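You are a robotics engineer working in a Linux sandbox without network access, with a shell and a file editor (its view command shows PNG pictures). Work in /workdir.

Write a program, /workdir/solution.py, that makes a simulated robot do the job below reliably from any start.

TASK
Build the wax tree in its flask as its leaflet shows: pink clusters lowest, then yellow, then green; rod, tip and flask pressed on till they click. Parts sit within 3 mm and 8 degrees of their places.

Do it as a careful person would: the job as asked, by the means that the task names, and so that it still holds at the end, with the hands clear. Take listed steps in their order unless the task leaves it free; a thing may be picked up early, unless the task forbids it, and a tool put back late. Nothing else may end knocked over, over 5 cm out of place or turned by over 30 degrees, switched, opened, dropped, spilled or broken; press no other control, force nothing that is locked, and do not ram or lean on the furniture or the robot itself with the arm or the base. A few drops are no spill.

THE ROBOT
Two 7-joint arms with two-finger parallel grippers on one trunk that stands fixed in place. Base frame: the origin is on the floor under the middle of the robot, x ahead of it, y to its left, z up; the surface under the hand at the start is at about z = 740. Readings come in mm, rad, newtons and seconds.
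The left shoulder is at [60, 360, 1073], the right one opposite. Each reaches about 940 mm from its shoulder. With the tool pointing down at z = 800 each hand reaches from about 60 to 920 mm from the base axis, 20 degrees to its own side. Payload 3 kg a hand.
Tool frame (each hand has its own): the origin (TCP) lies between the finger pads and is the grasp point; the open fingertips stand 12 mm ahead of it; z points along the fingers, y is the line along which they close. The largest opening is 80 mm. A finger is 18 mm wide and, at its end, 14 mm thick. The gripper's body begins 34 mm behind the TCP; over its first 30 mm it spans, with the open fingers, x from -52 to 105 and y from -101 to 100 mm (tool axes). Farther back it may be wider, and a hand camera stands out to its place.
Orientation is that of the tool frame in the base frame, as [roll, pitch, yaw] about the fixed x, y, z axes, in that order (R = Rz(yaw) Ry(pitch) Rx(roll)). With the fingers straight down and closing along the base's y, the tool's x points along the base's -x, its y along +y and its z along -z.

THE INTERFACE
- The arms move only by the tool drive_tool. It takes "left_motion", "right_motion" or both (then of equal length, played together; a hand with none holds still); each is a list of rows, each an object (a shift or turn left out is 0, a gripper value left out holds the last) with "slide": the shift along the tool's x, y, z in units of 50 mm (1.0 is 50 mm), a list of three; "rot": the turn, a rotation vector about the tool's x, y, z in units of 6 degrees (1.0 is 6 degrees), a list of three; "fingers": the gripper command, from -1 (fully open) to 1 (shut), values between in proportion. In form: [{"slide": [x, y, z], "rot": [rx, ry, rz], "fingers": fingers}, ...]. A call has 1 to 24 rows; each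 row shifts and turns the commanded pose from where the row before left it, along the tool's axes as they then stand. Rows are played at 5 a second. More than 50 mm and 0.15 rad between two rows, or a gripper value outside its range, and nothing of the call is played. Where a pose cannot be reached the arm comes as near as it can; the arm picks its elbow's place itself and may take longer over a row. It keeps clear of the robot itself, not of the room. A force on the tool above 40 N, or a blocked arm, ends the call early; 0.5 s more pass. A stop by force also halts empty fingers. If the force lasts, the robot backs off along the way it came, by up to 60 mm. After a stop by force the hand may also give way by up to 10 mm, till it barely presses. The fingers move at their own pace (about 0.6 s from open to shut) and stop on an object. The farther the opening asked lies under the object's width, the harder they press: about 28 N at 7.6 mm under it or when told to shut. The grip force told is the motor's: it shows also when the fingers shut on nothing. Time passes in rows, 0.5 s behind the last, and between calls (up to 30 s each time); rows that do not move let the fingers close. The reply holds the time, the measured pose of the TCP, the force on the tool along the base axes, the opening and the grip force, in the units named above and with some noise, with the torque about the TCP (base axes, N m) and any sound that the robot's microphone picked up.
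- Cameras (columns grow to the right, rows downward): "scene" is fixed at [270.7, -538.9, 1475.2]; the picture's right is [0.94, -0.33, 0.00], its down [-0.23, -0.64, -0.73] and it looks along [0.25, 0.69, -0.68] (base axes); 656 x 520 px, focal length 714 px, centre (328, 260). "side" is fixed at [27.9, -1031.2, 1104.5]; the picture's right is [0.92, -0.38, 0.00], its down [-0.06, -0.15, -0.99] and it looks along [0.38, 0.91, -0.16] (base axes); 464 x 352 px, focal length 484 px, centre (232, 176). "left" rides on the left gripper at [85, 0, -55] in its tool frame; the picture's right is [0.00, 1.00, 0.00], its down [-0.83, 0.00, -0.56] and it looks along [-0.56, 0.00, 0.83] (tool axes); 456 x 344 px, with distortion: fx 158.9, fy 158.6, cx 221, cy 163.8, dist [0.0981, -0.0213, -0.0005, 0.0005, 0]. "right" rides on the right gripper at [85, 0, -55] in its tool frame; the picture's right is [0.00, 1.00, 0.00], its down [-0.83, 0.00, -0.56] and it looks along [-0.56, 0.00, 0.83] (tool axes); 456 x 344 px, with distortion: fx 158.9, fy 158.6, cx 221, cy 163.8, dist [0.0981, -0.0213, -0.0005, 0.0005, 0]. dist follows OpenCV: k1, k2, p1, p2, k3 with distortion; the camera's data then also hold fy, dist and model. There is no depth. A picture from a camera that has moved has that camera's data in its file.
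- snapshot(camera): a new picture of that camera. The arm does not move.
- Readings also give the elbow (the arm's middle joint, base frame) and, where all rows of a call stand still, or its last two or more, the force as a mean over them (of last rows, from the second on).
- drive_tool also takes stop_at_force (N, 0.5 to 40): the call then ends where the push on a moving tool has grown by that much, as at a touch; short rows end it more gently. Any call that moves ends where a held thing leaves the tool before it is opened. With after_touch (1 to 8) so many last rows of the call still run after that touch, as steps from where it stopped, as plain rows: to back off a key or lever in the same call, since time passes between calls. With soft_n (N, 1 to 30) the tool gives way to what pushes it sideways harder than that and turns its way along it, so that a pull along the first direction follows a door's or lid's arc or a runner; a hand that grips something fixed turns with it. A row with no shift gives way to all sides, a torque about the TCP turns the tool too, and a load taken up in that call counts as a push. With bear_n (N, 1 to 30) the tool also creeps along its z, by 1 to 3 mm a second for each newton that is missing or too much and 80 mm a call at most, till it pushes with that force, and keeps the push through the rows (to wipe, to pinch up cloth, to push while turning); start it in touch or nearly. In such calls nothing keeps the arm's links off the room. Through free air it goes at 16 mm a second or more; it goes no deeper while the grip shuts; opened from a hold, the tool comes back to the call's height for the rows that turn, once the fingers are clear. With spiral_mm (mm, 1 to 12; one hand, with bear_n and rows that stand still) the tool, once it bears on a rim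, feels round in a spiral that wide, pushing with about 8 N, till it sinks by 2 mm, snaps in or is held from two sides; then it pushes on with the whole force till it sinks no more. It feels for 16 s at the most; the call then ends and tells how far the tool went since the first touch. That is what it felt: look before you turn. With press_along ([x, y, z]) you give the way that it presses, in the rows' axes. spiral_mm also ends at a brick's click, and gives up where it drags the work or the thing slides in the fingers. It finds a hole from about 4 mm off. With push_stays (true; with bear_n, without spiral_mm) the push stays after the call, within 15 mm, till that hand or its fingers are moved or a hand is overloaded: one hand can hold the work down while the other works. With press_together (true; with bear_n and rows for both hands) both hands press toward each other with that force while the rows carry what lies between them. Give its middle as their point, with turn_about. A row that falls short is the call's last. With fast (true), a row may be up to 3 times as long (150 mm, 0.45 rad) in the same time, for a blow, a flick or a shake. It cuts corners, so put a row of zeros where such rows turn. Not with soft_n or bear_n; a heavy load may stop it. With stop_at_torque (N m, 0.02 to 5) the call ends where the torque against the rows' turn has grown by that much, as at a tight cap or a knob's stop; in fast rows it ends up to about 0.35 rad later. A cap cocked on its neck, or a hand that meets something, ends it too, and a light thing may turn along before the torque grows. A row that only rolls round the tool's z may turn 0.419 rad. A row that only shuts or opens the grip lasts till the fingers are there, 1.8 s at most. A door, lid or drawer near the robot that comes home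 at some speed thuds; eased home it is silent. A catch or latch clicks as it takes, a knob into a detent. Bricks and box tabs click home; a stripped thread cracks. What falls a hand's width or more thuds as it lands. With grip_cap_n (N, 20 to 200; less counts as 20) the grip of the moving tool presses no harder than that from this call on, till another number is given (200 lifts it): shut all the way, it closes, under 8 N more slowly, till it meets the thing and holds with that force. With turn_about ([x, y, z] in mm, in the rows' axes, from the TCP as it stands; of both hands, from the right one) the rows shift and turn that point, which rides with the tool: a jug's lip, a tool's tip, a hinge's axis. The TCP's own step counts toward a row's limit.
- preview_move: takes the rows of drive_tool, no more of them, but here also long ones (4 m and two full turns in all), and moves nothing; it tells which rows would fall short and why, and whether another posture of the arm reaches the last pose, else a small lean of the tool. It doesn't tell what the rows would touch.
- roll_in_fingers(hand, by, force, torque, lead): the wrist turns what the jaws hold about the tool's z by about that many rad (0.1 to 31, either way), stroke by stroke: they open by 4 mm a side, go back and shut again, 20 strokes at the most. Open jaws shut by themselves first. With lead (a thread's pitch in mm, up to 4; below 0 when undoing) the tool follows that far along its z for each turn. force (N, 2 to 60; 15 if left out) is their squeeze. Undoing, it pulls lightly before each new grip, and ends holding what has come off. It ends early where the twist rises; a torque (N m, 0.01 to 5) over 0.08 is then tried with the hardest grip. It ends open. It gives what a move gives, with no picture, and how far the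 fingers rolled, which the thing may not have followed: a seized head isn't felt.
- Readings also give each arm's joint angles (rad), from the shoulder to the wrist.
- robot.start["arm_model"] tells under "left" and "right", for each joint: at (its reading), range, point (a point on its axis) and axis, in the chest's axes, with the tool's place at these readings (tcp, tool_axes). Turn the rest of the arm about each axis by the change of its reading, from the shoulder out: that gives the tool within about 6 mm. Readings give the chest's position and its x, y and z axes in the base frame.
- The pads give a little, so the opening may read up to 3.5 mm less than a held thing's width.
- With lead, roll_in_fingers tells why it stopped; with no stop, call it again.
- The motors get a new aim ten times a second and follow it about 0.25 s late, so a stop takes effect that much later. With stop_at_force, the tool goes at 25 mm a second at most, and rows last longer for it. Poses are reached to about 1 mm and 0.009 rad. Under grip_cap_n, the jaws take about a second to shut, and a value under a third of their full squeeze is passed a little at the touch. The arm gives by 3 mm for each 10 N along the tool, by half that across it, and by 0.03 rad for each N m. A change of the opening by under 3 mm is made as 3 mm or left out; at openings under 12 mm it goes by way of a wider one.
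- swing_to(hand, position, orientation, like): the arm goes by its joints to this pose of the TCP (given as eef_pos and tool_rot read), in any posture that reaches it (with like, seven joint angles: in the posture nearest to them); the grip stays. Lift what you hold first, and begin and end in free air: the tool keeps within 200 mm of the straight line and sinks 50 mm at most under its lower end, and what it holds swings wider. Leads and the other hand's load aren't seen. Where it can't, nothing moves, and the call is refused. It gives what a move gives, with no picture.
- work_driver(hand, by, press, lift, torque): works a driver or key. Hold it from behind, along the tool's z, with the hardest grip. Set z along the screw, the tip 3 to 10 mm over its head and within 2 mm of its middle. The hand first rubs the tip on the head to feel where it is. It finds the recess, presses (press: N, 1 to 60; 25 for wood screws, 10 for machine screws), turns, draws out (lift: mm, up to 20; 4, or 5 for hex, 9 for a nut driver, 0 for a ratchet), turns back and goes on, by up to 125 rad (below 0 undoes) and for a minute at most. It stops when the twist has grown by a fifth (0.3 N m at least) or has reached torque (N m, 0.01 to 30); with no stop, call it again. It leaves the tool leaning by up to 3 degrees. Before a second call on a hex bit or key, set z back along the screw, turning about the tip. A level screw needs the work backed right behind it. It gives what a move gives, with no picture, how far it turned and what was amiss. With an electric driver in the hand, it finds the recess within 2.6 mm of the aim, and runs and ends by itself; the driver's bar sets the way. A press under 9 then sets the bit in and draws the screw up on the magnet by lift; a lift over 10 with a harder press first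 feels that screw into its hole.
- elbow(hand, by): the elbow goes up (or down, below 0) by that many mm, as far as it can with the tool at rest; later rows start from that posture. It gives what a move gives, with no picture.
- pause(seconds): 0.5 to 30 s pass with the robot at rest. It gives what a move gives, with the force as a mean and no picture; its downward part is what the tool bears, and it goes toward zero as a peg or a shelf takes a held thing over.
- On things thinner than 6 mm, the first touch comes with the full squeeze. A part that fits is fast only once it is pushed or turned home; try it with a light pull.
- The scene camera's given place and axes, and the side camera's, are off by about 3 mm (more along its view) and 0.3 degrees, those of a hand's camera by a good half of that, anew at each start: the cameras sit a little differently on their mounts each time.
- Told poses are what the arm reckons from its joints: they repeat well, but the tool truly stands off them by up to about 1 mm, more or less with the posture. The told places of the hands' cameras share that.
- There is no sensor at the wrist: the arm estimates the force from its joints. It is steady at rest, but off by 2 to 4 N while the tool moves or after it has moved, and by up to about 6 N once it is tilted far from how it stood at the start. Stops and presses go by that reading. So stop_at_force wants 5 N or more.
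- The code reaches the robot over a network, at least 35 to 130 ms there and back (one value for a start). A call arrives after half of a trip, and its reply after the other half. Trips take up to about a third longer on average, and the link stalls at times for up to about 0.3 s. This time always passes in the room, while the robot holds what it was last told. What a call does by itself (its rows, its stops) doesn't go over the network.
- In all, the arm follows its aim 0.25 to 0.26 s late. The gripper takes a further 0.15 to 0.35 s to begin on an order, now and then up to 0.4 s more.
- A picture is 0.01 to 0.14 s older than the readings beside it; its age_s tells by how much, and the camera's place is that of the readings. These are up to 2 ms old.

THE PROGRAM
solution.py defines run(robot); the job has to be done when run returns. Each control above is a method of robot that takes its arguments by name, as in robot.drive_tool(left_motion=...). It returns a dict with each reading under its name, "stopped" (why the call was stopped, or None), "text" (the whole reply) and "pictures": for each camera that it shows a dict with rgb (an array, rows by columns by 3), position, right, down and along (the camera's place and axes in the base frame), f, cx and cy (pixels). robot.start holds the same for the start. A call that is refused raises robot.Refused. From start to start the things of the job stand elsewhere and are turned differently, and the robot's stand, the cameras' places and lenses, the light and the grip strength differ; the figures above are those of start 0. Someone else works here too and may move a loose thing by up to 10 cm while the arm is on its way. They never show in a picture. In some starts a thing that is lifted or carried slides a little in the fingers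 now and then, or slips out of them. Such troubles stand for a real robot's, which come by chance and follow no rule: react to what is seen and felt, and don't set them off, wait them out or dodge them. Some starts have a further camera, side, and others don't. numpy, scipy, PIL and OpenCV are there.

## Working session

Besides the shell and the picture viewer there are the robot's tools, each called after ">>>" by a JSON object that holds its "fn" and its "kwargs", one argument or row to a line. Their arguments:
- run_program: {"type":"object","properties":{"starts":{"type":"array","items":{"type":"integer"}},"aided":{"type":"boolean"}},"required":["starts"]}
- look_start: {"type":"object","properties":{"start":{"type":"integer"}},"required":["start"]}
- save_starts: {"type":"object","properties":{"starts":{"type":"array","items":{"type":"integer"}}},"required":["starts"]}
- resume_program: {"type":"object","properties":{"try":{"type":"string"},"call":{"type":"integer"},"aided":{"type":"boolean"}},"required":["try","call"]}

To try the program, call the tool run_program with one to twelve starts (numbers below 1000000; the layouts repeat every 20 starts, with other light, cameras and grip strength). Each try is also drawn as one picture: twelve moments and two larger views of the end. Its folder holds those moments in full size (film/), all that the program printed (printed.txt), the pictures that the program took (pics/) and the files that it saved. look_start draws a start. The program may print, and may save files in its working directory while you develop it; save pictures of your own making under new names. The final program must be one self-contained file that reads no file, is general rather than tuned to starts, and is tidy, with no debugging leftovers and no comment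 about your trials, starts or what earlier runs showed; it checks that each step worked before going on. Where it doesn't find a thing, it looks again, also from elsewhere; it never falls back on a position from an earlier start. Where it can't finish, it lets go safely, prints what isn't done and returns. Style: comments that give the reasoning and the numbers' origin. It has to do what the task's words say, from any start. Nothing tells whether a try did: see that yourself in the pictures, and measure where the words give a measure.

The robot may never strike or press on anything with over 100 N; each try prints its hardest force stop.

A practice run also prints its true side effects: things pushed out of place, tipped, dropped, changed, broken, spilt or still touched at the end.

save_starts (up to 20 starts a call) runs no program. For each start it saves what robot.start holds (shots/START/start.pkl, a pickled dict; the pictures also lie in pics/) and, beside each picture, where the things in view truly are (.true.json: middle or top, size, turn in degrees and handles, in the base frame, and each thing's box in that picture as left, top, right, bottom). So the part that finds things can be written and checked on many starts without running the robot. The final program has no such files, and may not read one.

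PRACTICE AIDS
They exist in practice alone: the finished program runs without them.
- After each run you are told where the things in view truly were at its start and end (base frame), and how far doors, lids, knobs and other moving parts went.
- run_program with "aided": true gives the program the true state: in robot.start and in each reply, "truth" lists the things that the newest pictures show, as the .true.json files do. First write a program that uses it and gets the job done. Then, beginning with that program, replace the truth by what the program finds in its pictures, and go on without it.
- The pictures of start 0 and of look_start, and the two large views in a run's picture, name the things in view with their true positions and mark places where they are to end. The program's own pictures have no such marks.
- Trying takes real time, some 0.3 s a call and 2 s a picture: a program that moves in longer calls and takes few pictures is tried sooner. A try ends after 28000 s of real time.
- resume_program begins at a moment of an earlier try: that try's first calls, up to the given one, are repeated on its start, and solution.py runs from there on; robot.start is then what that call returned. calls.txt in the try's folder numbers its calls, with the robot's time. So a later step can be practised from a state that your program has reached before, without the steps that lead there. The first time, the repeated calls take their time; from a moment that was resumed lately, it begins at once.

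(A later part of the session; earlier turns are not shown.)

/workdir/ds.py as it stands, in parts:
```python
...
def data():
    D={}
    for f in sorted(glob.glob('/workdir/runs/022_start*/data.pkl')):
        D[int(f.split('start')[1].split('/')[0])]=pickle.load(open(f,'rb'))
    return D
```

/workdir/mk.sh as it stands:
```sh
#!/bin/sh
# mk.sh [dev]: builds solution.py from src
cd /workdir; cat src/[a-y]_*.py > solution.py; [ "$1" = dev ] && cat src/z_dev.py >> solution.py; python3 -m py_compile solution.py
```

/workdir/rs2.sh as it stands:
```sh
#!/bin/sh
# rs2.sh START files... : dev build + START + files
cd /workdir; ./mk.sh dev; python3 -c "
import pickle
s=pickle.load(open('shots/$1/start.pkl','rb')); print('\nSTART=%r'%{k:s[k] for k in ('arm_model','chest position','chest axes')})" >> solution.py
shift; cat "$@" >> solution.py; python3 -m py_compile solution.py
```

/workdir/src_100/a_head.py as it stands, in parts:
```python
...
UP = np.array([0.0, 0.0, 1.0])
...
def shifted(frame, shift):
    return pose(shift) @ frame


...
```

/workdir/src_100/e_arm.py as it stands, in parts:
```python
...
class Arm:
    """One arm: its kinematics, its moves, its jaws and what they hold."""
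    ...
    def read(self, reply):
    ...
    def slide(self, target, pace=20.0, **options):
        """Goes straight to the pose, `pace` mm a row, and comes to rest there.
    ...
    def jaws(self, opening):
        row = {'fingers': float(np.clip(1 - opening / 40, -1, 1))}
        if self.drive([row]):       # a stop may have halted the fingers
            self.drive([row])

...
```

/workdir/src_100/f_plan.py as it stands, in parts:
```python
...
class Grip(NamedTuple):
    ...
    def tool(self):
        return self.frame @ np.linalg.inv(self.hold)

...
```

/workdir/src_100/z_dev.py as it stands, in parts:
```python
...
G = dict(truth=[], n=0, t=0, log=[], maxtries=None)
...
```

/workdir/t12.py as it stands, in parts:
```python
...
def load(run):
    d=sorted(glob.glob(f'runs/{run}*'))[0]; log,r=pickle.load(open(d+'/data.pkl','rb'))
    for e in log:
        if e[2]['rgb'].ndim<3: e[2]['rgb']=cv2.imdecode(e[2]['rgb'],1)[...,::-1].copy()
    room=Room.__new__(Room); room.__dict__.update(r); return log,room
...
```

>>> {"fn": "run_program", "kwargs": {
  "starts": [1077,420,421,422,423,424,425,426,427,428],
  "aided": true
}}

```text
start 1077: the program ran to its end; ended at 1276 s after 833 calls; force stops 0; side effects: none; picture: runs/101_start1077/film.png
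truly, at the start (base frame, mm): sprue base middle [347.0, 125.0, 748.0], turned 34.0 degrees; bead cluster middle [452.0, 26.0, 746.0], turned -53.0 degrees; bead cluster middle [372.0, 336.0, 746.0], turned 47.0 degrees; disc cluster middle [435.0, 162.0, 746.0], turned 70.0 degrees; disc cluster middle [638.0, 329.0, 746.0], turned -124.0 degrees; earring cluster middle [368.0, -69.0, 746.0], turned -114.0 degrees; earring cluster middle [549.0, 113.0, 746.0], turned 108.0 degrees; earring cluster middle [627.0, 81.0, 746.0], turned -15.0 degrees; earring cluster middle [527.0, 295.0, 746.0], turned 170.0 degrees; flask sleeve middle [454.0, -142.0, 757.0], turned 9.0 degrees; sprue rod middle [555.0, 20.0, 805.0], turned -90.0 degrees; wax tip middle [308.0, 241.0, 747.0], turned 17.0 degrees; casting flask middle [601.0, -122.0, 770.0], turned 168.0 degrees; hatch panel middle [540.0, -263.0, 786.0], turned 180.0 degrees; barrel panel middle [540.0, -305.0, 786.0], turned 0.0 degrees; barrel panel middle [540.0, -343.0, 786.0], turned 0.0 degrees
truly, at the end (base frame, mm): sprue base middle [348.0, 125.0, 748.0], turned 34.0 degrees; bead cluster middle [348.0, 125.0, 766.0], turned 1.0 degrees; bead cluster middle [348.0, 125.0, 776.0], turned -89.0 degrees; disc cluster middle [348.0, 126.0, 787.0], turned -177.0 degrees; disc cluster middle [348.0, 126.0, 798.0], turned -87.0 degrees; earring cluster middle [348.0, 126.0, 821.0], turned 92.0 degrees; earring cluster middle [348.0, 125.0, 832.0], turned -179.0 degrees; earring cluster middle [349.0, 125.0, 843.0], turned 92.0 degrees; flask sleeve middle [348.0, 124.0, 877.0], turned 69.0 degrees; sprue rod middle [348.0, 125.0, 802.0], turned -90.0 degrees; wax tip middle [348.0, 125.0, 857.0], turned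 18.0 degrees; casting flask middle [348.0, 125.0, 809.0], turned 105.0 degrees; bearing bush middle [308.0, -425.0, 748.0], turned -90.0 degrees; contact ring middle [365.0, -454.0, 746.0], turned -90.0 degrees; shaft spacer middle [375.0, -398.0, 751.0], turned -90.0 degrees; barrel cage middle [490.0, -480.0, 816.0], turned -90.0 degrees
ends 798 [0. 0. 1.] 0.935 0.883
The tree stands in its flask.
yaws [0, 0, 2, 2, 2, 1, 0, 1] tilts [0, 0, 0, 0, 0, 0, 0, 0]
rod z746 t0 d0 tip z849 t0 d0 flask z746 t0 d0 sleeve z860 t0 d1
gaps 6@556l:take<thread 15@736l:tip_over<press 15@738l:release<tip_over<press
[833 1276s] cpu 20

start 420: the program ran to its end; ended at 1219 s after 822 calls; force stops 0; side effects: none; picture: runs/101_start420/film.png
truly, at the start (base frame, mm): sprue base middle [491.0, 105.0, 748.0], turned 65.0 degrees; bead cluster middle [367.0, 120.0, 746.0], turned 156.0 degrees; bead cluster middle [442.0, 384.0, 746.0], turned 33.0 degrees; disc cluster middle [552.0, 324.0, 746.0], turned -86.0 degrees; disc cluster middle [410.0, 202.0, 746.0], turned -12.0 degrees; earring cluster middle [400.0, 50.0, 746.0], turned 108.0 degrees; earring cluster middle [329.0, 208.0, 746.0], turned -122.0 degrees; earring cluster middle [656.0, 357.0, 746.0], turned 104.0 degrees; earring cluster middle [301.0, 51.0, 746.0], turned 142.0 degrees; flask sleeve middle [638.0, 203.0, 757.0], turned -121.0 degrees; sprue rod middle [555.0, 20.0, 805.0], turned -90.0 degrees; wax tip middle [594.0, 118.0, 747.0], turned -49.0 degrees; casting flask middle [534.0, -126.0, 770.0], turned 91.0 degrees; hatch panel middle [540.0, -263.0, 786.0], turned 180.0 degrees; barrel panel middle [540.0, -305.0, 786.0], turned 0.0 degrees; barrel panel middle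 [540.0, -343.0, 786.0], turned 0.0 degrees
truly, at the end (base frame, mm): sprue base middle [351.0, -87.0, 748.0], turned 66.0 degrees; bead cluster middle [351.0, -87.0, 776.0], turned -60.0 degrees; bead cluster middle [351.0, -87.0, 766.0], turned 30.0 degrees; disc cluster middle [351.0, -87.0, 787.0], turned 28.0 degrees; disc cluster middle [351.0, -87.0, 798.0], turned 118.0 degrees; earring cluster middle [351.0, -87.0, 821.0], turned -62.0 degrees; earring cluster middle [350.0, -87.0, 843.0], turned 119.0 degrees; earring cluster middle [351.0, -87.0, 810.0], turned 28.0 degrees; earring cluster middle [351.0, -87.0, 832.0], turned -151.0 degrees; flask sleeve middle [351.0, -88.0, 877.0], turned -121.0 degrees; sprue rod middle [351.0, -87.0, 802.0], turned -89.0 degrees; wax tip middle [351.0, -87.0, 857.0], turned -49.0 degrees; casting flask middle [351.0, -87.0, 809.0], turned 90.0 degrees; end plate middle [408.0, -280.0, 753.0], turned -90.0 degrees; hatch panel middle [540.0, -263.0, 786.0], turned 180.0 degrees; barrel panel middle [540.0, -305.0, 786.0], turned 0.0 degrees
ends 787 [0. 0. 1.] 0.957 0.892
The tree stands in its flask.
yaws [0, 0, -2, -2, -2, -2, -1, -1] tilts [0, 0, 0, 0, 0, 0, 0, 0]
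rod z746 t0 d0 tip z849 t0 d0 flask z746 t0 d0 sleeve z860 t0 d1
gaps 22@744l:press 25@420l:take<thread 30@103l:travel<take<thread
[822 1219s] cpu 17

start 421: the program ran to its end; ended at 1040 s after 718 calls; force stops 0; side effects: none; picture: runs/101_start421/film.png
truly, at the start (base frame, mm): sprue base middle [734.0, 231.0, 748.0], turned 81.0 degrees; bead cluster middle [745.0, 124.0, 746.0], turned -64.0 degrees; bead cluster middle [649.0, 152.0, 746.0], turned 2.0 degrees; disc cluster middle [592.0, 388.0, 746.0], turned 114.0 degrees; disc cluster middle [851.0, 326.0, 746.0], turned -56.0 degrees; earring cluster middle [566.0, 129.0, 746.0], turned 56.0 degrees; earring cluster middle [559.0, 239.0, 746.0], turned 94.0 degrees; earring cluster middle [622.0, 307.0, 746.0], turned 101.0 degrees; earring cluster middle [583.0, 7.0, 746.0], turned 119.0 degrees; flask sleeve middle [626.0, -125.0, 757.0], turned 75.0 degrees; sprue rod middle [755.0, 20.0, 805.0], turned -90.0 degrees; wax tip middle [630.0, 94.0, 747.0], turned 17.0 degrees; casting flask middle [795.0, -117.0, 770.0], turned -92.0 degrees; hatch panel middle [740.0, -263.0, 786.0], turned 180.0 degrees; end plate middle [608.0, -280.0, 753.0], turned -90.0 degrees; barrel panel middle [740.0, -305.0, 786.0], turned 0.0 degrees
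truly, at the end (base frame, mm): sprue base middle [671.0, 230.0, 748.0], turned 112.0 degrees; bead cluster middle [671.0, 229.0, 776.0], turned 91.0 degrees; bead cluster middle [671.0, 229.0, 765.0], turned 0.0 degrees; disc cluster middle [670.0, 230.0, 787.0], turned -178.0 degrees; disc cluster middle [671.0, 230.0, 798.0], turned -88.0 degrees; earring cluster middle [671.0, 230.0, 821.0], turned -88.0 degrees; earring cluster middle [671.0, 230.0, 810.0], turned 2.0 degrees; earring cluster middle [671.0, 230.0, 843.0], turned 91.0 degrees; earring cluster middle [671.0, 230.0, 832.0], turned -178.0 degrees; flask sleeve middle [670.0, 230.0, 877.0], turned 75.0 degrees; sprue rod middle [670.0, 230.0, 802.0], turned -90.0 degrees; wax tip middle [670.0, 230.0, 857.0], turned 17.0 degrees; casting flask middle [670.0, 230.0, 809.0], turned 30.0 degrees; wax tree leaflet middle [1012.0, 148.0, 873.0], turned -90.0 degrees; bearing bush middle [508.0, -425.0, 748.0], turned -90.0 degrees
ends 684 [0. 0. 1.] 0.960 0.898
The tree stands in its flask.
yaws [0, 1, 2, 2, 2, 2, 2, 1] tilts [0, 0, 0, 0, 0, 0, 0, 0]
rod z746 t0 d1 tip z849 t0 d1 flask z746 t180 d1 sleeve z860 t0 d1
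gaps 25@197l:travel<take<thread 25@200l:take<thread 25@206l:thread
[718 1040s] cpu 18

start 422: the program ran to its end; ended at 1153 s after 706 calls; force stops 1, the hardest at 40 N; side effects: none; picture: runs/101_start422/film.png
truly, at the start (base frame, mm): sprue base middle [408.0, -88.0, 748.0], turned -1.0 degrees; bead cluster middle [518.0, 178.0, 746.0], turned 97.0 degrees; bead cluster middle [523.0, 456.0, 746.0], turned 37.0 degrees; disc cluster middle [609.0, 358.0, 746.0], turned -169.0 degrees; disc cluster middle [343.0, 26.0, 746.0], turned 82.0 degrees; earring cluster middle [542.0, 265.0, 746.0], turned 105.0 degrees; earring cluster middle [442.0, 269.0, 746.0], turned -10.0 degrees; earring cluster middle [524.0, 393.0, 746.0], turned -174.0 degrees; earring cluster middle [411.0, 208.0, 746.0], turned -102.0 degrees; flask sleeve middle [507.0, 78.0, 757.0], turned 31.0 degrees; sprue rod middle [605.0, 70.0, 805.0], turned -90.0 degrees; wax tip middle [442.0, 342.0, 747.0], turned -50.0 degrees; casting flask middle [621.0, -110.0, 770.0], turned -129.0 degrees; hatch panel middle [590.0, -213.0, 786.0], turned 180.0 degrees; barrel panel middle [590.0, -255.0, 786.0], turned 0.0 degrees; barrel panel middle [590.0, -293.0, 786.0], turned 0.0 degrees
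truly, at the end (base frame, mm): sprue base middle [431.0, -11.0, 748.0], turned -91.0 degrees; bead cluster middle [431.0, -11.0, 776.0], turned -60.0 degrees; disc cluster middle [430.0, -11.0, 787.0], turned 29.0 degrees; disc cluster middle [431.0, -11.0, 798.0], turned 118.0 degrees; earring cluster middle [430.0, -11.0, 821.0], turned -61.0 degrees; earring cluster middle [431.0, -12.0, 832.0], turned -152.0 degrees; earring cluster middle [431.0, -11.0, 843.0], turned 119.0 degrees; flask sleeve middle [431.0, -11.0, 877.0], turned 107.0 degrees; sprue rod middle [431.0, -11.0, 802.0], turned -90.0 degrees; wax tip middle [431.0, -11.0, 857.0], turned -50.0 degrees; casting flask middle [431.0, -11.0, 809.0], turned 105.0 degrees; end plate middle [458.0, -230.0, 753.0], turned -90.0 degrees; hatch panel middle [590.0, -213.0, 786.0], turned 180.0 degrees; barrel panel middle [590.0, -255.0, 786.0], turned 0.0 degrees; barrel panel middle [590.0, -293.0, 786.0], turned 0.0 degrees; shaft spacer middle [425.0, -348.0, 751.0], turned -90.0 degrees
hard 48 drive<slide<slide<put_down<set_base eft hand): the force on the tool passed its limit at 40 N (the reading
ends 672 [0. 0. 1.] 0.941 0.887
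The tree stands in its flask.
yaws [0, 0, -1, -2, -1, -1, -2, -1] tilts [0, 0, 0, 0, 0, 0, 0, 0]
rod z746 t0 d0 tip z849 t0 d0 flask z746 t180 d0 sleeve z860 t0 d0
gaps 19@616l:tip_over<press 19@618l:release<tip_over<press 23@103l:travel<take<thread
[706 1153s] cpu 19

start 423: the program ran to its end; ended at 1086 s after 697 calls; force stops 0; side effects: none; picture: runs/101_start423/film.png
truly, at the start (base frame, mm): sprue base middle [386.0, 56.0, 748.0], turned 145.0 degrees; bead cluster middle [423.0, 467.0, 746.0], turned -52.0 degrees; bead cluster middle [369.0, 274.0, 746.0], turned 162.0 degrees; disc cluster middle [445.0, 153.0, 746.0], turned 41.0 degrees; disc cluster middle [605.0, 54.0, 746.0], turned -107.0 degrees; earring cluster middle [593.0, 366.0, 746.0], turned 178.0 degrees; earring cluster middle [538.0, 210.0, 746.0], turned 20.0 degrees; earring cluster middle [601.0, 442.0, 746.0], turned -137.0 degrees; earring cluster middle [660.0, 300.0, 746.0], turned 134.0 degrees; flask sleeve middle [497.0, 23.0, 757.0], turned -8.0 degrees; sprue rod middle [605.0, 120.0, 805.0], turned -90.0 degrees; wax tip middle [546.0, 137.0, 747.0], turned -83.0 degrees; casting flask middle [659.0, -57.0, 770.0], turned 26.0 degrees; hatch panel middle [590.0, -163.0, 786.0], turned 180.0 degrees; barrel panel middle [590.0, -205.0, 786.0], turned 0.0 degrees; barrel panel middle [590.0, -243.0, 786.0], turned 0.0 degrees
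truly, at the end (base frame, mm): sprue base middle [369.0, -29.0, 748.0], turned 148.0 degrees; bead cluster middle [369.0, -29.0, 766.0], turned 6.0 degrees; bead cluster middle [369.0, -29.0, 776.0], turned -84.0 degrees; disc cluster middle [369.0, -30.0, 787.0], turned -174.0 degrees; disc cluster middle [369.0, -29.0, 798.0], turned -83.0 degrees; earring cluster middle [369.0, -30.0, 821.0], turned 99.0 degrees; earring cluster middle [369.0, -29.0, 832.0], turned 8.0 degrees; earring cluster middle [369.0, -29.0, 810.0], turned -172.0 degrees; earring cluster middle [369.0, -29.0, 843.0], turned 98.0 degrees; flask sleeve middle [369.0, -29.0, 877.0], turned -9.0 degrees; sprue rod middle [369.0, -29.0, 802.0], turned -86.0 degrees; wax tip middle [369.0, -29.0, 857.0], turned 11.0 degrees; casting flask middle [369.0, -29.0, 809.0], turned 46.0 degrees; end plate middle [458.0, -180.0, 753.0], turned -90.0 degrees; hatch panel middle [590.0, -163.0, 786.0], turned 180.0 degrees; barrel panel middle [590.0, -205.0, 786.0], turned 0.0 degrees
spiral at 637 [371.6, -30.8, 855.6] 
ends 664 [0. 0. 1.] 0.949 0.881
The tree stands in its flask.
yaws [0, 0, 0, 1, 2, 3, 2, 2] tilts [0, 0, 0, 0, 0, 0, 0, 0]
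rod z746 t0 d0 tip z849 t0 d0 flask z746 t180 d0 sleeve z860 t0 d0
gaps 25@470l:take<thread 38@474l:thread 51@567l:press
[697 1086s] cpu 16

start 424: the program ran to its end; ended at 1236 s after 844 calls; force stops 0; side effects: none; picture: runs/101_start424/film.png
truly, at the start (base frame, mm): sprue base middle [722.0, 251.0, 748.0], turned -166.0 degrees; bead cluster middle [566.0, 416.0, 746.0], turned 173.0 degrees; bead cluster middle [646.0, 162.0, 746.0], turned -151.0 degrees; disc cluster middle [598.0, 86.0, 746.0], turned -42.0 degrees; disc cluster middle [385.0, 266.0, 746.0], turned -99.0 degrees; earring cluster middle [648.0, 346.0, 746.0], turned 40.0 degrees; earring cluster middle [562.0, 232.0, 746.0], turned 144.0 degrees; earring cluster middle [522.0, -2.0, 746.0], turned -1.0 degrees; earring cluster middle [413.0, 116.0, 746.0], turned -90.0 degrees; flask sleeve middle [439.0, -84.0, 757.0], turned -154.0 degrees; sprue rod middle [655.0, 20.0, 805.0], turned -90.0 degrees; wax tip middle [517.0, 163.0, 747.0], turned -144.0 degrees; casting flask middle [643.0, -125.0, 770.0], turned 148.0 degrees; hatch panel middle [640.0, -263.0, 786.0], turned 180.0 degrees; barrel panel middle [640.0, -305.0, 786.0], turned 0.0 degrees; barrel panel middle [640.0, -343.0, 786.0], turned 0.0 degrees
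truly, at the end (base frame, mm): sprue base middle [489.0, 331.0, 748.0], turned -166.0 degrees; bead cluster middle [489.0, 331.0, 776.0], turned -90.0 degrees; disc cluster middle [490.0, 331.0, 787.0], turned 0.0 degrees; disc cluster middle [489.0, 331.0, 798.0], turned 89.0 degrees; earring cluster middle [489.0, 331.0, 810.0], turned -1.0 degrees; earring cluster middle [489.0, 331.0, 832.0], turned -180.0 degrees; earring cluster middle [489.0, 331.0, 843.0], turned 78.0 degrees; earring cluster middle [489.0, 331.0, 821.0], turned 89.0 degrees; flask sleeve middle [490.0, 331.0, 877.0], turned -155.0 degrees; sprue rod middle [489.0, 331.0, 802.0], turned -90.0 degrees; wax tip middle [489.0, 331.0, 857.0], turned -144.0 degrees; casting flask middle [489.0, 331.0, 809.0], turned 29.0 degrees; bearing bush middle [408.0, -425.0, 748.0], turned -90.0 degrees; contact ring middle [465.0, -454.0, 746.0], turned -90.0 degrees; shaft spacer middle [475.0, -398.0, 751.0], turned -90.0 degrees
Step 10 (green): the green is not where it should be.
Step 12 (flask): stopped in row 8 (left hand): the held thing left the tool; the commanded pose is now the measured one.
Step 12 (flask): stopped in row 4 (left hand): the held thing left the tool; the commanded pose is now the measured one.
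ends 811 [0. 0. 1.] 0.957 0.889
The tree stands in its flask.
yaws [0, 0, 0, -1, -1, -1, 0, -12] tilts [0, 0, 0, 0, 0, 0, 0, 0]
rod z746 t0 d0 tip z849 t0 d0 flask z746 t0 d0 sleeve z860 t0 d1
gaps 19@625l:travel<take<press 21@119l:thread 22@106l:travel<take<thread
[844 1236s] cpu 31

start 425: the program ran to its end; ended at 1451 s after 948 calls; force stops 0; side effects: none; picture: runs/101_start425/film.png
truly, at the start (base frame, mm): sprue base middle [491.0, 181.0, 748.0], turned 155.0 degrees; bead cluster middle [451.0, 296.0, 746.0], turned -87.0 degrees; bead cluster middle [502.0, 516.0, 746.0], turned -168.0 degrees; disc cluster middle [642.0, 327.0, 746.0], turned -126.0 degrees; disc cluster middle [578.0, 24.0, 746.0], turned 143.0 degrees; earring cluster middle [593.0, 258.0, 746.0], turned 18.0 degrees; earring cluster middle [666.0, 175.0, 746.0], turned 47.0 degrees; earring cluster middle [394.0, 157.0, 746.0], turned -30.0 degrees; earring cluster middle [556.0, 325.0, 746.0], turned -177.0 degrees; flask sleeve middle [344.0, 307.0, 757.0], turned 153.0 degrees; sprue rod middle [605.0, 120.0, 805.0], turned -90.0 degrees; wax tip middle [574.0, 175.0, 747.0], turned -119.0 degrees; casting flask middle [415.0, -13.0, 770.0], turned 76.0 degrees; hatch panel middle [590.0, -163.0, 786.0], turned 180.0 degrees; barrel panel middle [590.0, -205.0, 786.0], turned 0.0 degrees; barrel panel middle [590.0, -243.0, 786.0], turned 0.0 degrees
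truly, at the end (base frame, mm): sprue base middle [492.0, 181.0, 748.0], turned 155.0 degrees; bead cluster middle [491.0, 181.0, 766.0], turned -149.0 degrees; bead cluster middle [491.0, 181.0, 776.0], turned 122.0 degrees; disc cluster middle [491.0, 181.0, 787.0], turned -148.0 degrees; disc cluster middle [492.0, 181.0, 798.0], turned -59.0 degrees; earring cluster middle [491.0, 181.0, 832.0], turned 30.0 degrees; earring cluster middle [492.0, 181.0, 843.0], turned 132.0 degrees; earring cluster middle [492.0, 181.0, 821.0], turned 121.0 degrees; earring cluster middle [491.0, 181.0, 810.0], turned 31.0 degrees; flask sleeve middle [492.0, 181.0, 877.0], turned 151.0 degrees; sprue rod middle [492.0, 181.0, 802.0], turned -90.0 degrees; wax tip middle [492.0, 181.0, 857.0], turned -117.0 degrees; casting flask middle [492.0, 181.0, 809.0], turned -120.0 degrees; wax tree leaflet middle [853.0, 159.0, 873.0], turned -91.0 degrees; hatch panel middle [590.0, -163.0, 786.0], turned 180.0 degrees; bearing bush middle [358.0, -325.0, 748.0], turned -90.0 degrees
Step 11 (tip): stopped in row 6 (left hand): the held thing left the tool; the commanded pose is now the measured one.
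Step 12 (flask): stopped in row 5 (left hand): the held thing left the tool; the commanded pose is now the measured one.
ends 916 [0. 0. 1.] 0.960 0.884
The tree stands in its flask.
yaws [0, 1, 1, 0, 0, 0, -1, 11] tilts [0, 0, 0, 0, 0, 0, 0, 0]
rod z746 t0 d0 tip z849 t0 d0 flask z746 t180 d0 sleeve z860 t0 d0
gaps 23@126l:travel<take<thread 23@127l:take<thread 23@135l:thread
[948 1451s] cpu 26

start 426: the program ran to its end; ended at 1286 s after 900 calls; force stops 0; side effects: none; picture: runs/101_start426/film.png
truly, at the start (base frame, mm): sprue base middle [514.0, -51.0, 748.0], turned -122.0 degrees; bead cluster middle [799.0, 232.0, 746.0], turned -118.0 degrees; bead cluster middle [503.0, 46.0, 746.0], turned -137.0 degrees; disc cluster middle [492.0, 261.0, 746.0], turned 123.0 degrees; disc cluster middle [642.0, 26.0, 746.0], turned -57.0 degrees; earring cluster middle [828.0, 171.0, 746.0], turned -175.0 degrees; earring cluster middle [610.0, 153.0, 746.0], turned -51.0 degrees; earring cluster middle [721.0, 381.0, 746.0], turned 164.0 degrees; earring cluster middle [597.0, 305.0, 746.0], turned 21.0 degrees; flask sleeve middle [648.0, -65.0, 757.0], turned -34.0 degrees; sprue rod middle [755.0, 20.0, 805.0], turned -90.0 degrees; wax tip middle [743.0, 201.0, 747.0], turned -24.0 degrees; casting flask middle [790.0, -120.0, 770.0], turned 11.0 degrees; hatch panel middle [740.0, -263.0, 786.0], turned 180.0 degrees; barrel panel middle [740.0, -305.0, 786.0], turned 0.0 degrees; end plate middle [608.0, -280.0, 753.0], turned -90.0 degrees
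truly, at the end (base frame, mm): sprue base middle [515.0, -51.0, 748.0], turned -121.0 degrees; bead cluster middle [514.0, -51.0, 776.0], turned -120.0 degrees; bead cluster middle [514.0, -51.0, 766.0], turned 150.0 degrees; disc cluster middle [514.0, -51.0, 787.0], turned -30.0 degrees; disc cluster middle [514.0, -51.0, 798.0], turned 60.0 degrees; earring cluster middle [514.0, -51.0, 843.0], turned 59.0 degrees; earring cluster middle [514.0, -51.0, 832.0], turned 151.0 degrees; earring cluster middle [514.0, -51.0, 810.0], turned -31.0 degrees; earring cluster middle [515.0, -51.0, 821.0], turned 61.0 degrees; flask sleeve middle [515.0, -51.0, 877.0], turned -34.0 degrees; sprue rod middle [515.0, -51.0, 802.0], turned -90.0 degrees; wax tip middle [515.0, -51.0, 857.0], turned -24.0 degrees; casting flask middle [515.0, -51.0, 809.0], turned -157.0 degrees; end plate middle [608.0, -280.0, 753.0], turned -90.0 degrees; hatch panel middle [740.0, -263.0, 786.0], turned 180.0 degrees; barrel panel middle [740.0, -305.0, 786.0], turned 0.0 degrees
Step 12 (flask): the flask is not where it should be.
Step 12 (flask): stopped in row 4 (left hand): the held thing left the tool; the commanded pose is now the measured one.
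Step 12 (flask): stopped in row 4 (left hand): the held thing left the tool; the commanded pose is now the measured one.
ends 865 [0. 0. 1.] 0.962 0.896
The tree stands in its flask.
yaws [0, 0, 0, 0, -1, 1, 1, -1] tilts [0, 0, 0, 0, 0, 0, 0, 0]
rod z746 t0 d0 tip z849 t0 d0 flask z746 t180 d0 sleeve z860 t0 d0
gaps 21@787l:travel<take<press 22@731l:take<press 30@292l:take<thread
[900 1286s] cpu 30

start 427: the program ran to its end; ended at 948 s after 635 calls; force stops 0; side effects: none; picture: runs/101_start427/film.png
truly, at the start (base frame, mm): sprue base middle [435.0, 115.0, 748.0], turned -3.0 degrees; bead cluster middle [583.0, -112.0, 746.0], turned 25.0 degrees; bead cluster middle [445.0, 214.0, 746.0], turned -102.0 degrees; disc cluster middle [699.0, 73.0, 746.0], turned -14.0 degrees; disc cluster middle [445.0, -133.0, 746.0], turned 164.0 degrees; earring cluster middle [487.0, 313.0, 746.0], turned -110.0 degrees; earring cluster middle [604.0, 186.0, 746.0], turned -62.0 degrees; earring cluster middle [696.0, 194.0, 746.0], turned -171.0 degrees; earring cluster middle [506.0, 199.0, 746.0], turned -96.0 degrees; flask sleeve middle [403.0, 4.0, 757.0], turned 17.0 degrees; sprue rod middle [655.0, 20.0, 805.0], turned -90.0 degrees; wax tip middle [631.0, 68.0, 747.0], turned -11.0 degrees; casting flask middle [536.0, 68.0, 770.0], turned 81.0 degrees; hatch panel middle [640.0, -263.0, 786.0], turned 180.0 degrees; barrel panel middle [640.0, -305.0, 786.0], turned 0.0 degrees; barrel panel middle [640.0, -343.0, 786.0], turned 0.0 degrees
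truly, at the end (base frame, mm): sprue base middle [629.0, 329.0, 748.0], turned -3.0 degrees; bead cluster middle [630.0, 329.0, 776.0], turned -90.0 degrees; bead cluster middle [630.0, 329.0, 766.0], turned -180.0 degrees; disc cluster middle [630.0, 330.0, 798.0], turned -89.0 degrees; disc cluster middle [630.0, 329.0, 787.0], turned -180.0 degrees; earring cluster middle [630.0, 329.0, 810.0], turned -179.0 degrees; earring cluster middle [630.0, 330.0, 821.0], turned 90.0 degrees; earring cluster middle [630.0, 329.0, 832.0], turned -179.0 degrees; earring cluster middle [629.0, 329.0, 843.0], turned 90.0 degrees; flask sleeve middle [630.0, 329.0, 877.0], turned 16.0 degrees; sprue rod middle [629.0, 329.0, 802.0], turned -90.0 degrees; wax tip middle [629.0, 329.0, 857.0], turned -11.0 degrees; casting flask middle [629.0, 329.0, 809.0], turned 84.0 degrees; wax tree leaflet middle [887.0, 185.0, 873.0], turned -97.0 degrees; bearing bush middle [408.0, -425.0, 748.0], turned -90.0 degrees; contact ring middle [465.0, -454.0, 746.0], turned -90.0 degrees
spiral at 576 [629.9, 329.7, 857.5]  it sank and bears again, or is held from
ends 603 [0. 0. 1.] 0.961 0.890
The tree stands in its flask.
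yaws [0, 0, 0, 1, 1, 0, 1, 0] tilts [0, 0, 0, 0, 0, 0, 0, 0]
rod z746 t0 d0 tip z849 t0 d0 flask z746 t180 d0 sleeve z860 t0 d1
gaps 19@492l:tip_over<press 19@494l:release<tip_over<press 21@400l:take<thread
[635 948s] cpu 17

start 428: the program ran to its end; ended at 1253 s after 826 calls; force stops 0; side effects: none; picture: runs/101_start428/film.png
truly, at the start (base frame, mm): sprue base middle [511.0, -74.0, 748.0], turned -82.0 degrees; bead cluster middle [290.0, 242.0, 746.0], turned 103.0 degrees; bead cluster middle [563.0, 142.0, 746.0], turned 57.0 degrees; disc cluster middle [457.0, 246.0, 746.0], turned -36.0 degrees; disc cluster middle [544.0, 401.0, 746.0], turned -165.0 degrees; earring cluster middle [627.0, 35.0, 746.0], turned -153.0 degrees; earring cluster middle [650.0, 132.0, 746.0], turned 9.0 degrees; earring cluster middle [382.0, 222.0, 746.0], turned -128.0 degrees; earring cluster middle [576.0, 311.0, 746.0], turned -64.0 degrees; flask sleeve middle [461.0, 165.0, 757.0], turned 3.0 degrees; sprue rod middle [555.0, 20.0, 805.0], turned -90.0 degrees; wax tip middle [583.0, -113.0, 747.0], turned 41.0 degrees; casting flask middle [336.0, -111.0, 770.0], turned -162.0 degrees; hatch panel middle [540.0, -263.0, 786.0], turned 180.0 degrees; barrel panel middle [540.0, -305.0, 786.0], turned 0.0 degrees; barrel panel middle [540.0, -343.0, 786.0], turned 0.0 degrees
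truly, at the end (base frame, mm): sprue base middle [330.0, 71.0, 748.0], turned -82.0 degrees; bead cluster middle [329.0, 70.0, 776.0], turned -119.0 degrees; bead cluster middle [329.0, 70.0, 766.0], turned -29.0 degrees; disc cluster middle [330.0, 71.0, 798.0], turned 63.0 degrees; earring cluster middle [330.0, 71.0, 832.0], turned 153.0 degrees; earring cluster middle [330.0, 71.0, 843.0], turned -118.0 degrees; earring cluster middle [330.0, 71.0, 821.0], turned 61.0 degrees; earring cluster middle [330.0, 71.0, 810.0], turned 151.0 degrees; flask sleeve middle [329.0, 70.0, 877.0], turned 4.0 degrees; sprue rod middle [330.0, 71.0, 802.0], turned -90.0 degrees; wax tip middle [330.0, 71.0, 857.0], turned 42.0 degrees; casting flask middle [330.0, 71.0, 809.0], turned 12.0 degrees; bearing bush middle [308.0, -425.0, 748.0], turned -90.0 degrees; contact ring middle [365.0, -454.0, 746.0], turned -90.0 degrees; shaft spacer middle [375.0, -398.0, 751.0], turned -90.0 degrees; barrel cage middle [490.0, -480.0, 816.0], turned -90.0 degrees
Step 12 (flask): the left hand stays 89 mm short of its aim.
spiral at 765 [329.9, 69.5, 856.4]  it sank and bears again, or is held from
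ends 792 [0. 0. 1.] 0.965 0.901
The tree stands in its flask.
yaws [0, 0, -1, 2, 0, 0, 2, 1] tilts [0, 0, 0, 0, 0, 0, 0, 0]
rod z746 t0 d0 tip z850 t1 d0 flask z746 t180 d0 sleeve z860 t0 d1
gaps 12@544l:take<thread 23@245l:travel<take<thread 24@547l:thread
[826 1253s] cpu 21
```

```bash
cd /workdir && cat > t62.py <<'EOF'
import pickle,sys,numpy as np
for d in sys.argv[1:]:
    log,_=pickle.load(open(d+'/data.pkl','rb')); last=None
    print(d)
    for e in log:
        c=[t for t in e[7] if t['name'].startswith('earring') and 838<t['centre'][2]<848]
        if c and (last is None or abs(c[0]['yaw']-last)>1): last=c[0]['yaw']; print('  call',e[0],'yaw',last,'(prev look',prev,')')
        if c: prev=e[0]
        elif last is None: prev=e[0]
EOF
python3 t62.py runs/101_start424 runs/101_start425; for s in 424 425; do grep -v "slide\|meas\|INHAND" runs/101_start$s/log.txt | tail -42 | grep -v "holds\|PICK" | cut -c1-170; echo; done
```

```text
runs/101_start424
  call 555 yaw 87.0 (prev look 547 )
  call 796 yaw 78.0 (prev look 782 )
runs/101_start425
  call 543 yaw 122.0 (prev look 535 )
  call 873 yaw 132.0 (prev look 859 )
Step 10 (green): the green is not where it should be.
[509 747s] SURVEY 13 missing [] left 530.0 ceil 881.0 881.0
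[526 774s] TURNS True [ 0. -1. -1. -3. -3. -3. -1.] err [ 0.  0. -1. -1. -1.  0.  1.] match 0.76 far 0.63 without 0.29 shift [0.  0.5]
[547 808s] RELEASE green built tcp [489.7 330.8 862.1] grip 46.5 1.1
[569 841s] TURNS True [ 0. -1. -1. -3. -3. -3. -1. -4.] err [ 0.  0. -1. -1. -1. -1.  1.  0.] match 0.81 far 0.66 without 0.33 shift [0.  0.5]
[600 889s] STOP drive_tool row 11 (left hand): changed by as much as was asked [489.1, 330.6, 867.5] [-0.2, 0.0, 0.9] 
[601 891s] heard: snap
[601 891s] PUSH True calls 1 [489.6 330.4 864.1]
[601 891s] RELEASE tip built tcp [489.6 330.4 864.1] grip 16.0 35.2
[624 924s] TURNS True [ 0. -1. -1. -3. -3. -3. -1. -4.] err [ 0.  0. -1. -1. -1. -1.  1.  0.] match 0.77 far 0.64 without 0.38 shift [0. 1.]
[645 964s] STOP drive_tool row 8 (left hand): the held thing left the tool [510.0, 89.3, 939.4] [-1.1, -0.8, 0.1] 
[645 964s] heard: thud
[645 964s] RELEASE flask loose tcp [510.   89.3 939.4] grip 0.0 26.4
[675 1000s] SURVEY 13 missing [] left 530.0 ceil 881.0 881.0
[692 1024s] TURNS True [ 0. -1. -1. -3. -3. -3. -2. -4.] err [ 0.  0. -1. -1. -1. -1. -0.  0.] match 0.83 far 0.66 without 0.28 shift [0.  0.5]
[709 1048s] STOP drive_tool row 4 (left hand): the held thing left the tool [582.1, 110.2, 859.3] [0.8, -0.9, -2.3] 
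[709 1048s] RELEASE flask loose tcp [582.1 110.2 859.3] grip 50.1 0.0
[740 1084s] SURVEY 13 missing [] left 530.0 ceil 881.0 881.0
[757 1110s] TURNS True [ 0. -1. -1. -3. -3. -3. -1. -4.] err [ 0.  0. -1. -1. -1. -1.  1.  0.] match 0.80 far 0.64 without 0.28 shift [-0.5  0.5]
[784 1151s] STOP drive_tool row 13 (left hand): changed by as much as was asked [489.8, 331.0, 856.9] [-1.0, -0.8, -3.4] 
[787 1156s] heard: snap
[787 1156s] PUSH True calls 3 [490.  330.7 855.6]
[787 1156s] RELEASE flask built tcp [490.  330.7 855.6] grip 60.2 35.0
ends 811 [0. 0. 1.] 0.957 0.889
[829 1219s] STOP drive_tool row 15 (left hand): changed by as much as was asked [511.2, 309.7, 886.4] [0.6, 0.3, 0.0] 
[829 1219s] RELEASE sleeve built tcp [511.2 309.7 886.4] grip 5.3 35.1
The tree stands in its flask.
yaws [0, 0, 0, -1, -1, -1, 0, -12] tilts [0, 0, 0, 0, 0, 0, 0, 0]
rod z746 t0 d0 tip z849 t0 d0 flask z746 t0 d0 sleeve z860 t0 d1
gaps 19@625l:travel<take<press 21@119l:thread 22@106l:travel<take<thread

[606 918s] SURVEY 13 missing [] left 625.0 ceil 876.0 887.0
[623 947s] TURNS True [ 0.  1.  0.  0. -1.  0. -1.  1.] err [ 0.  0. -1.  0. -1.  0.  0.  0.] match 0.81 far 0.65 without 0.25 shift [ 0.  -0.5]
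[678 1042s] STOP drive_tool row 10 (left hand): changed by as much as was asked [491.9, 180.9, 868.2] [-0.7, -0.2, 1.1] 
[679 1044s] heard: snap
[679 1044s] PUSH True calls 1 [492.  180.8 864.2]
[679 1044s] RELEASE tip built tcp [492.  180.8 864.2] grip 16.2 27.8
[700 1072s] TURNS True [ 0.  1.  0.  0. -1.  0. -1.  1.] err [ 0.  0. -1.  0. -1.  0.  0.  0.] match 0.80 far 0.65 without 0.23 shift [ 0.  -0.5]
[742 1146s] STOP drive_tool row 18 (left hand): changed by as much as was asked [530.6, 372.3, 776.8] [0.0, 1.7, -3.9] 
[742 1146s] RELEASE flask loose tcp [530.6 372.3 776.8] grip 59.4 27.7
[766 1178s] STOP drive_tool row 2 (left hand): changed by as much as was asked [478.4, 282.2, 856.1] [0.1, -3.1, -1.4] 
[766 1178s] RELEASE flask loose tcp [478.4 282.2 856.1] grip 59.8 27.8
[785 1211s] STOP drive_tool row 5 (left hand): the held thing left the tool [478.4, 281.2, 982.6] [-0.1, 1.1, 0.5] 
[785 1211s] RELEASE flask loose tcp [478.4 281.2 982.6] grip 9.4 0.1
[815 1251s] SURVEY 13 missing [] left 625.0 ceil 887.0 893.0
[833 1281s] TURNS True [ 0.  1.  0.  0. -1.  0. -1.  1.] err [ 0.  0. -1.  0. -1.  0.  0.  0.] match 0.80 far 0.63 without 0.24 shift [ 0.  -0.5]
[861 1322s] STOP drive_tool row 12 (left hand): changed by as much as was asked [491.3, 181.6, 856.1] [-0.5, -1.4, -2.2] 
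[864 1328s] heard: snap
[864 1328s] PUSH True calls 3 [491.7 181.2 855.1]
[864 1328s] RELEASE flask built tcp [491.7 181.2 855.1] grip 60.1 27.4
[905 1390s] STOP drive_tool row 19 (left hand): changed by as much as was asked [450.7, 340.0, 769.6] [0.4, -0.6, -0.8] 
[905 1390s] RELEASE sleeve loose tcp [450.7 340.  769.6] grip 5.8 27.9
ends 916 [0. 0. 1.] 0.960 0.884
[933 1434s] STOP drive_tool row 14 (left hand): changed by as much as was asked [491.9, 151.5, 886.9] [0.7, 1.3, 2.1] 
[933 1434s] RELEASE sleeve built tcp [491.9 151.5 886.9] grip 5.4 28.1
The tree stands in its flask.
yaws [0, 1, 1, 0, 0, 0, -1, 11] tilts [0, 0, 0, 0, 0, 0, 0, 0]
rod z746 t0 d0 tip z849 t0 d0 flask z746 t180 d0 sleeve z860 t0 d0
gaps 23@126l:travel<take<thread 23@127l:take<thread 23@135l:thread
```

```bash
cd /workdir && awk -F'[][ ]' '$2>=779 && $2<=790' runs/101_start424/log.txt | cut -c1-150; awk -F'[][ ]' '$2>=856 && $2<=867' runs/101_start425/log.txt | cut -c1-150; python3 - <<'EOF'
import pickle,glob,numpy as np,os,re
# change of cluster yaws over the flask step in all aided logs
n=0; out=[]
for d in sorted(glob.glob('runs/*_start*')):
    if int(d[5:8])<44 or not os.path.exists(d+'/data.pkl') or not os.path.exists(d+'/log.txt'): continue
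    m=re.findall(r'\[(\d+) \d+s\] RELEASE flask built',open(d+'/log.txt').read())
    if not m: continue
    c=int(m[-1])
    try: log,_=pickle.load(open(d+'/data.pkl','rb'))
    except Exception: continue
    b,a={},{}
    for e in log:
        for t in e[7]:
            if 'cluster' in t['name'] and 760<t['centre'][2]<848:
                k=round((t['centre'][2]-765.5)/11)
                if e[0]<c-4: b[k]=t['yaw']
                elif e[0]>c: a.setdefault(k,t['yaw'])
    if 7 in a and 7 in b:
        n+=1; ch={k:int((a[k]-b[k]+90)%180-90) for k in sorted(a) if k in b}
        out.append(ch[7])
        if max(map(abs,ch.values()))>=3: print(d,list(ch.values()))
print(n,sorted(out))
EOF
```

```text
[779 1140s]    slide 0 10 [-38.4, 42.3, -6.2] [0.6, -0.0, -0.3] 0.5
[781 1142s]    slide 0 20.0 [-0.1, 0.1, -0.2] [0.0, 0.1, -0.0] 0.5
[782 1142s]   INHAND flask [-0.8 -0.2 -0. ] tilt 0 60.2 35.2
[782 1142s]   meas mouth loose xy ov 1.00 d [ 0.4 -0.5  0. ] rot [0. 0. 0.] 
[783 1148s]    slide 1 20.0 [0.0, 0.1, -136.0] [0.2, -0.4, 0.2] 0.4
[784 1151s] STOP drive_tool row 13 (left hand): changed by as much as was asked [489.8, 331.0, 856.9] [-1.0, -0.8, -3.4] 
[784 1151s]    slide 1 2 [0.2, -0.4, -26.8] [0.0, -0.6, -8.9] 0.2
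[787 1156s] heard: snap
[787 1156s] PUSH True calls 3 [490.  330.7 855.6]
[787 1156s] RELEASE flask built tcp [490.  330.7 855.6] grip 60.2 35.0
[789 1159s]    slide 0 10 [0.0, 0.0, 30.0] [1.1, 0.1, 9.5] 0.0
[790 1160s]    slide 0 10 [1.1, 0.1, 9.5] [-0.6, 0.2, -0.2] 0.0
[856 1311s]    slide 0 10 [0.7, -25.8, 0.0] [0.6, 0.4, -0.2] 0.1
[858 1313s]    slide 0 20.0 [0.5, 0.0, -0.1] [-0.7, -0.3, 0.1] 0.1
[859 1313s]   INHAND flask [ 0.4 -0.1 -0.1] tilt 180 60.1 28.4
[859 1313s]   meas mouth loose xy ov 1.00 d [-0.4  0.4  0. ] rot [0. 0. 0.] 
[860 1319s]    slide 1 20.0 [-0.7, -0.3, -141.9] [-0.4, -0.2, -0.0] 0.0
[861 1322s] STOP drive_tool row 12 (left hand): changed by as much as was asked [491.3, 181.6, 856.1] [-0.5, -1.4, -2.2] 
[861 1322s]    slide 1 2 [-0.4, -0.2, -27.0] [-0.2, 0.0, -8.6] 0.1
[864 1328s] heard: snap
[864 1328s] PUSH True calls 3 [491.7 181.2 855.1]
[864 1328s] RELEASE flask built tcp [491.7 181.2 855.1] grip 60.1 27.4
[866 1330s]    slide 0 10 [0.0, 0.0, 30.0] [1.6, -0.4, 10.0] 0.1
[867 1332s]    slide 0 10 [1.6, -0.4, 10.0] [-0.2, 0.1, -0.2] 0.0
runs/045_start213 [1, 1, 0, 3, 2, 3, 3, 4]
runs/053_start348 [0, 0, 0, 0, 0, -1, 0, 3]
runs/071_start401 [3, 3, 3, 3, 3, 3, 3, 4]
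runs/082_start219 [5, 5, 3, 5, 4, 5, 5, 5]
runs/093_start1058 [1, 2, 2, 3, 3, 2, 2, 2]
runs/100_start413 [-3, -3, -3, -3, -3, -3, -4, -1]
runs/101_start423 [4, 4, 3, 4, 4, 4, 4, 4]
runs/101_start424 [-1, 0, -1, 0, 0, 0, 1, -9]
runs/101_start425 [0, 0, 0, 0, 0, 0, 0, 10]
90 [-9, -1, -1, -1, -1, -1, -1, -1, -1, -1, 0, 0, 0, 0, 0, 0, 0, 0, 0, 0, 0, 0, 0, 0, 0, 0, 0, 0, 0, 0, 0, 0, 0, 0, 0, 0, 0, 0, 0, 0, 0, 0, 0, 0, 0, 0, 0, 0, 0, 0, 0, 0, 0, 0, 0, 0, 0, 0, 0, 0, 0, 0, 0, 0, 0, 0, 0, 0, 0, 0, 0, 0, 0, 0, 1, 1, 1, 1, 1, 1, 1, 1, 2, 2, 3, 4, 4, 4, 5, 10]
```

>>> {"fn": "save_starts", "kwargs": {
  "starts": [424,425,422]
}}

```text
shots/424: start.pkl, pics/000_scene.true.json, pics/000_right.true.json, pics/000_left.true.json, pics/000_side.true.json
shots/425: start.pkl, pics/000_scene.true.json, pics/000_right.true.json, pics/000_left.true.json, pics/000_side.true.json
shots/422: start.pkl, pics/000_scene.true.json, pics/000_right.true.json, pics/000_left.true.json, pics/000_side.true.json
```

```bash
cd /workdir && cat > e24.py <<'EOF'

G['all'] = 1
def _run(robot):
    arm = Arm(robot, 'left')
    def T(tag):
        out = {}
        for cam in ('left', 'scene'):
            r = robot.snapshot(camera=cam)
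            out.update({t['centre'][2]: t['yaw'] for t in r['truth'] if t['name'].startswith('earring')})
        print(tag, arm.tool[:3, 3], arm.opening, sorted(out.items()))
    T('start')
    arm.slide(shifted(arm.tool, 60 * UP), 5); T('up')
def verdict(): pass
class J: room = None
G['job'] = J
EOF
./rs2.sh 425 e24.py
```

```text
(no output)
```

>>> {"fn": "resume_program", "kwargs": {
  "try": "101_start425",
  "call": 860,
  "aided": true
}}

```text
start 425: the program ran to its end; ended at 1323 s after 5 calls; force stops 0; side effects: wax flask is still touched; picture: runs/103_start425/film.png
truly, at the start (base frame, mm): sprue base middle [491.0, 181.0, 748.0], turned 155.0 degrees; bead cluster middle [451.0, 296.0, 746.0], turned -87.0 degrees; bead cluster middle [502.0, 516.0, 746.0], turned -168.0 degrees; disc cluster middle [642.0, 327.0, 746.0], turned -126.0 degrees; disc cluster middle [578.0, 24.0, 746.0], turned 143.0 degrees; earring cluster middle [593.0, 258.0, 746.0], turned 18.0 degrees; earring cluster middle [666.0, 175.0, 746.0], turned 47.0 degrees; earring cluster middle [394.0, 157.0, 746.0], turned -30.0 degrees; earring cluster middle [556.0, 325.0, 746.0], turned -177.0 degrees; flask sleeve middle [344.0, 307.0, 757.0], turned 153.0 degrees; sprue rod middle [605.0, 120.0, 805.0], turned -90.0 degrees; wax tip middle [574.0, 175.0, 747.0], turned -119.0 degrees; casting flask middle [415.0, -13.0, 770.0], turned 76.0 degrees; hatch panel middle [590.0, -163.0, 786.0], turned 180.0 degrees; barrel panel middle [590.0, -205.0, 786.0], turned 0.0 degrees; barrel panel middle [590.0, -243.0, 786.0], turned 0.0 degrees
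truly, at the end (base frame, mm): sprue base middle [491.0, 181.0, 748.0], turned 155.0 degrees; bead cluster middle [491.0, 180.0, 766.0], turned -149.0 degrees; bead cluster middle [491.0, 181.0, 776.0], turned 122.0 degrees; disc cluster middle [491.0, 181.0, 787.0], turned -148.0 degrees; disc cluster middle [491.0, 181.0, 798.0], turned -59.0 degrees; earring cluster middle [491.0, 181.0, 832.0], turned 30.0 degrees; earring cluster middle [491.0, 180.0, 843.0], turned 122.0 degrees; earring cluster middle [492.0, 181.0, 821.0], turned 121.0 degrees; earring cluster middle [491.0, 181.0, 810.0], turned 31.0 degrees; flask sleeve middle [344.0, 307.0, 757.0], turned 153.0 degrees; sprue rod middle [491.0, 181.0, 802.0], turned -90.0 degrees; wax tip middle [491.0, 181.0, 857.0], turned -117.0 degrees; casting flask middle [491.0, 182.0, 888.0], turned -120.0 degrees; wax tree leaflet middle [853.0, 159.0, 873.0], turned -91.0 degrees; hatch panel middle [590.0, -163.0, 786.0], turned 180.0 degrees; bearing bush middle [358.0, -325.0, 748.0], turned -90.0 degrees
start [491.5 181.7 874.5] 60.1 [(810.0, 31.0), (821.0, 121.0), (832.0, 30.0), (843.0, 122.0)]
[3 1322s]    slide 0 5 [0.0, 0.0, 60.0] [1.0, -0.6, 0.0] 0.1
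up [490.5 182.3 934.5] 60.1 [(810.0, 31.0), (821.0, 121.0), (832.0, 30.0), (843.0, 122.0)]
[5 1322s] cpu 0
```

```bash
cd /workdir && cat > e24.py <<'EOF'

G['all'] = 1
def _run(robot):
    arm = Arm(robot, 'left')
    def T(tag):
        out = {}
        for cam in ('left',):
            r = robot.snapshot(camera=cam)
            out.update({t['centre'][2]: t['yaw'] for t in r['truth'] if t['name'].startswith(('earring', 'casting'))})
        print(tag, arm.tool[:3, 3], arm.opening, sorted(out.items()))
    T('start')
    print(robot.start['text'][:700])
    r = robot.drive_tool(left_motion=[{}] * 6, bear_n=24, press_along=(-UP @ arm.tool[:3, :3]).tolist()); arm.read(r)
    print(r['text'][:500])
    T('pushed'); robot.pause(seconds=1); T('pause')
    arm.jaws(80); T('open')
    arm.slide(shifted(arm.tool, 30 * UP), 10); T('up')
def verdict(): pass
class J: room = None
G['job'] = J
EOF
sed -i "s/print(robot.start\['text'\]\[:700\])/print(robot.start['left_ft_force'])/; s/print(r\['text'\]\[:500\])/print(r['left_ft_force'])/" e24.py; ./rs2.sh 425 e24.py
```

```text
(no output)
```

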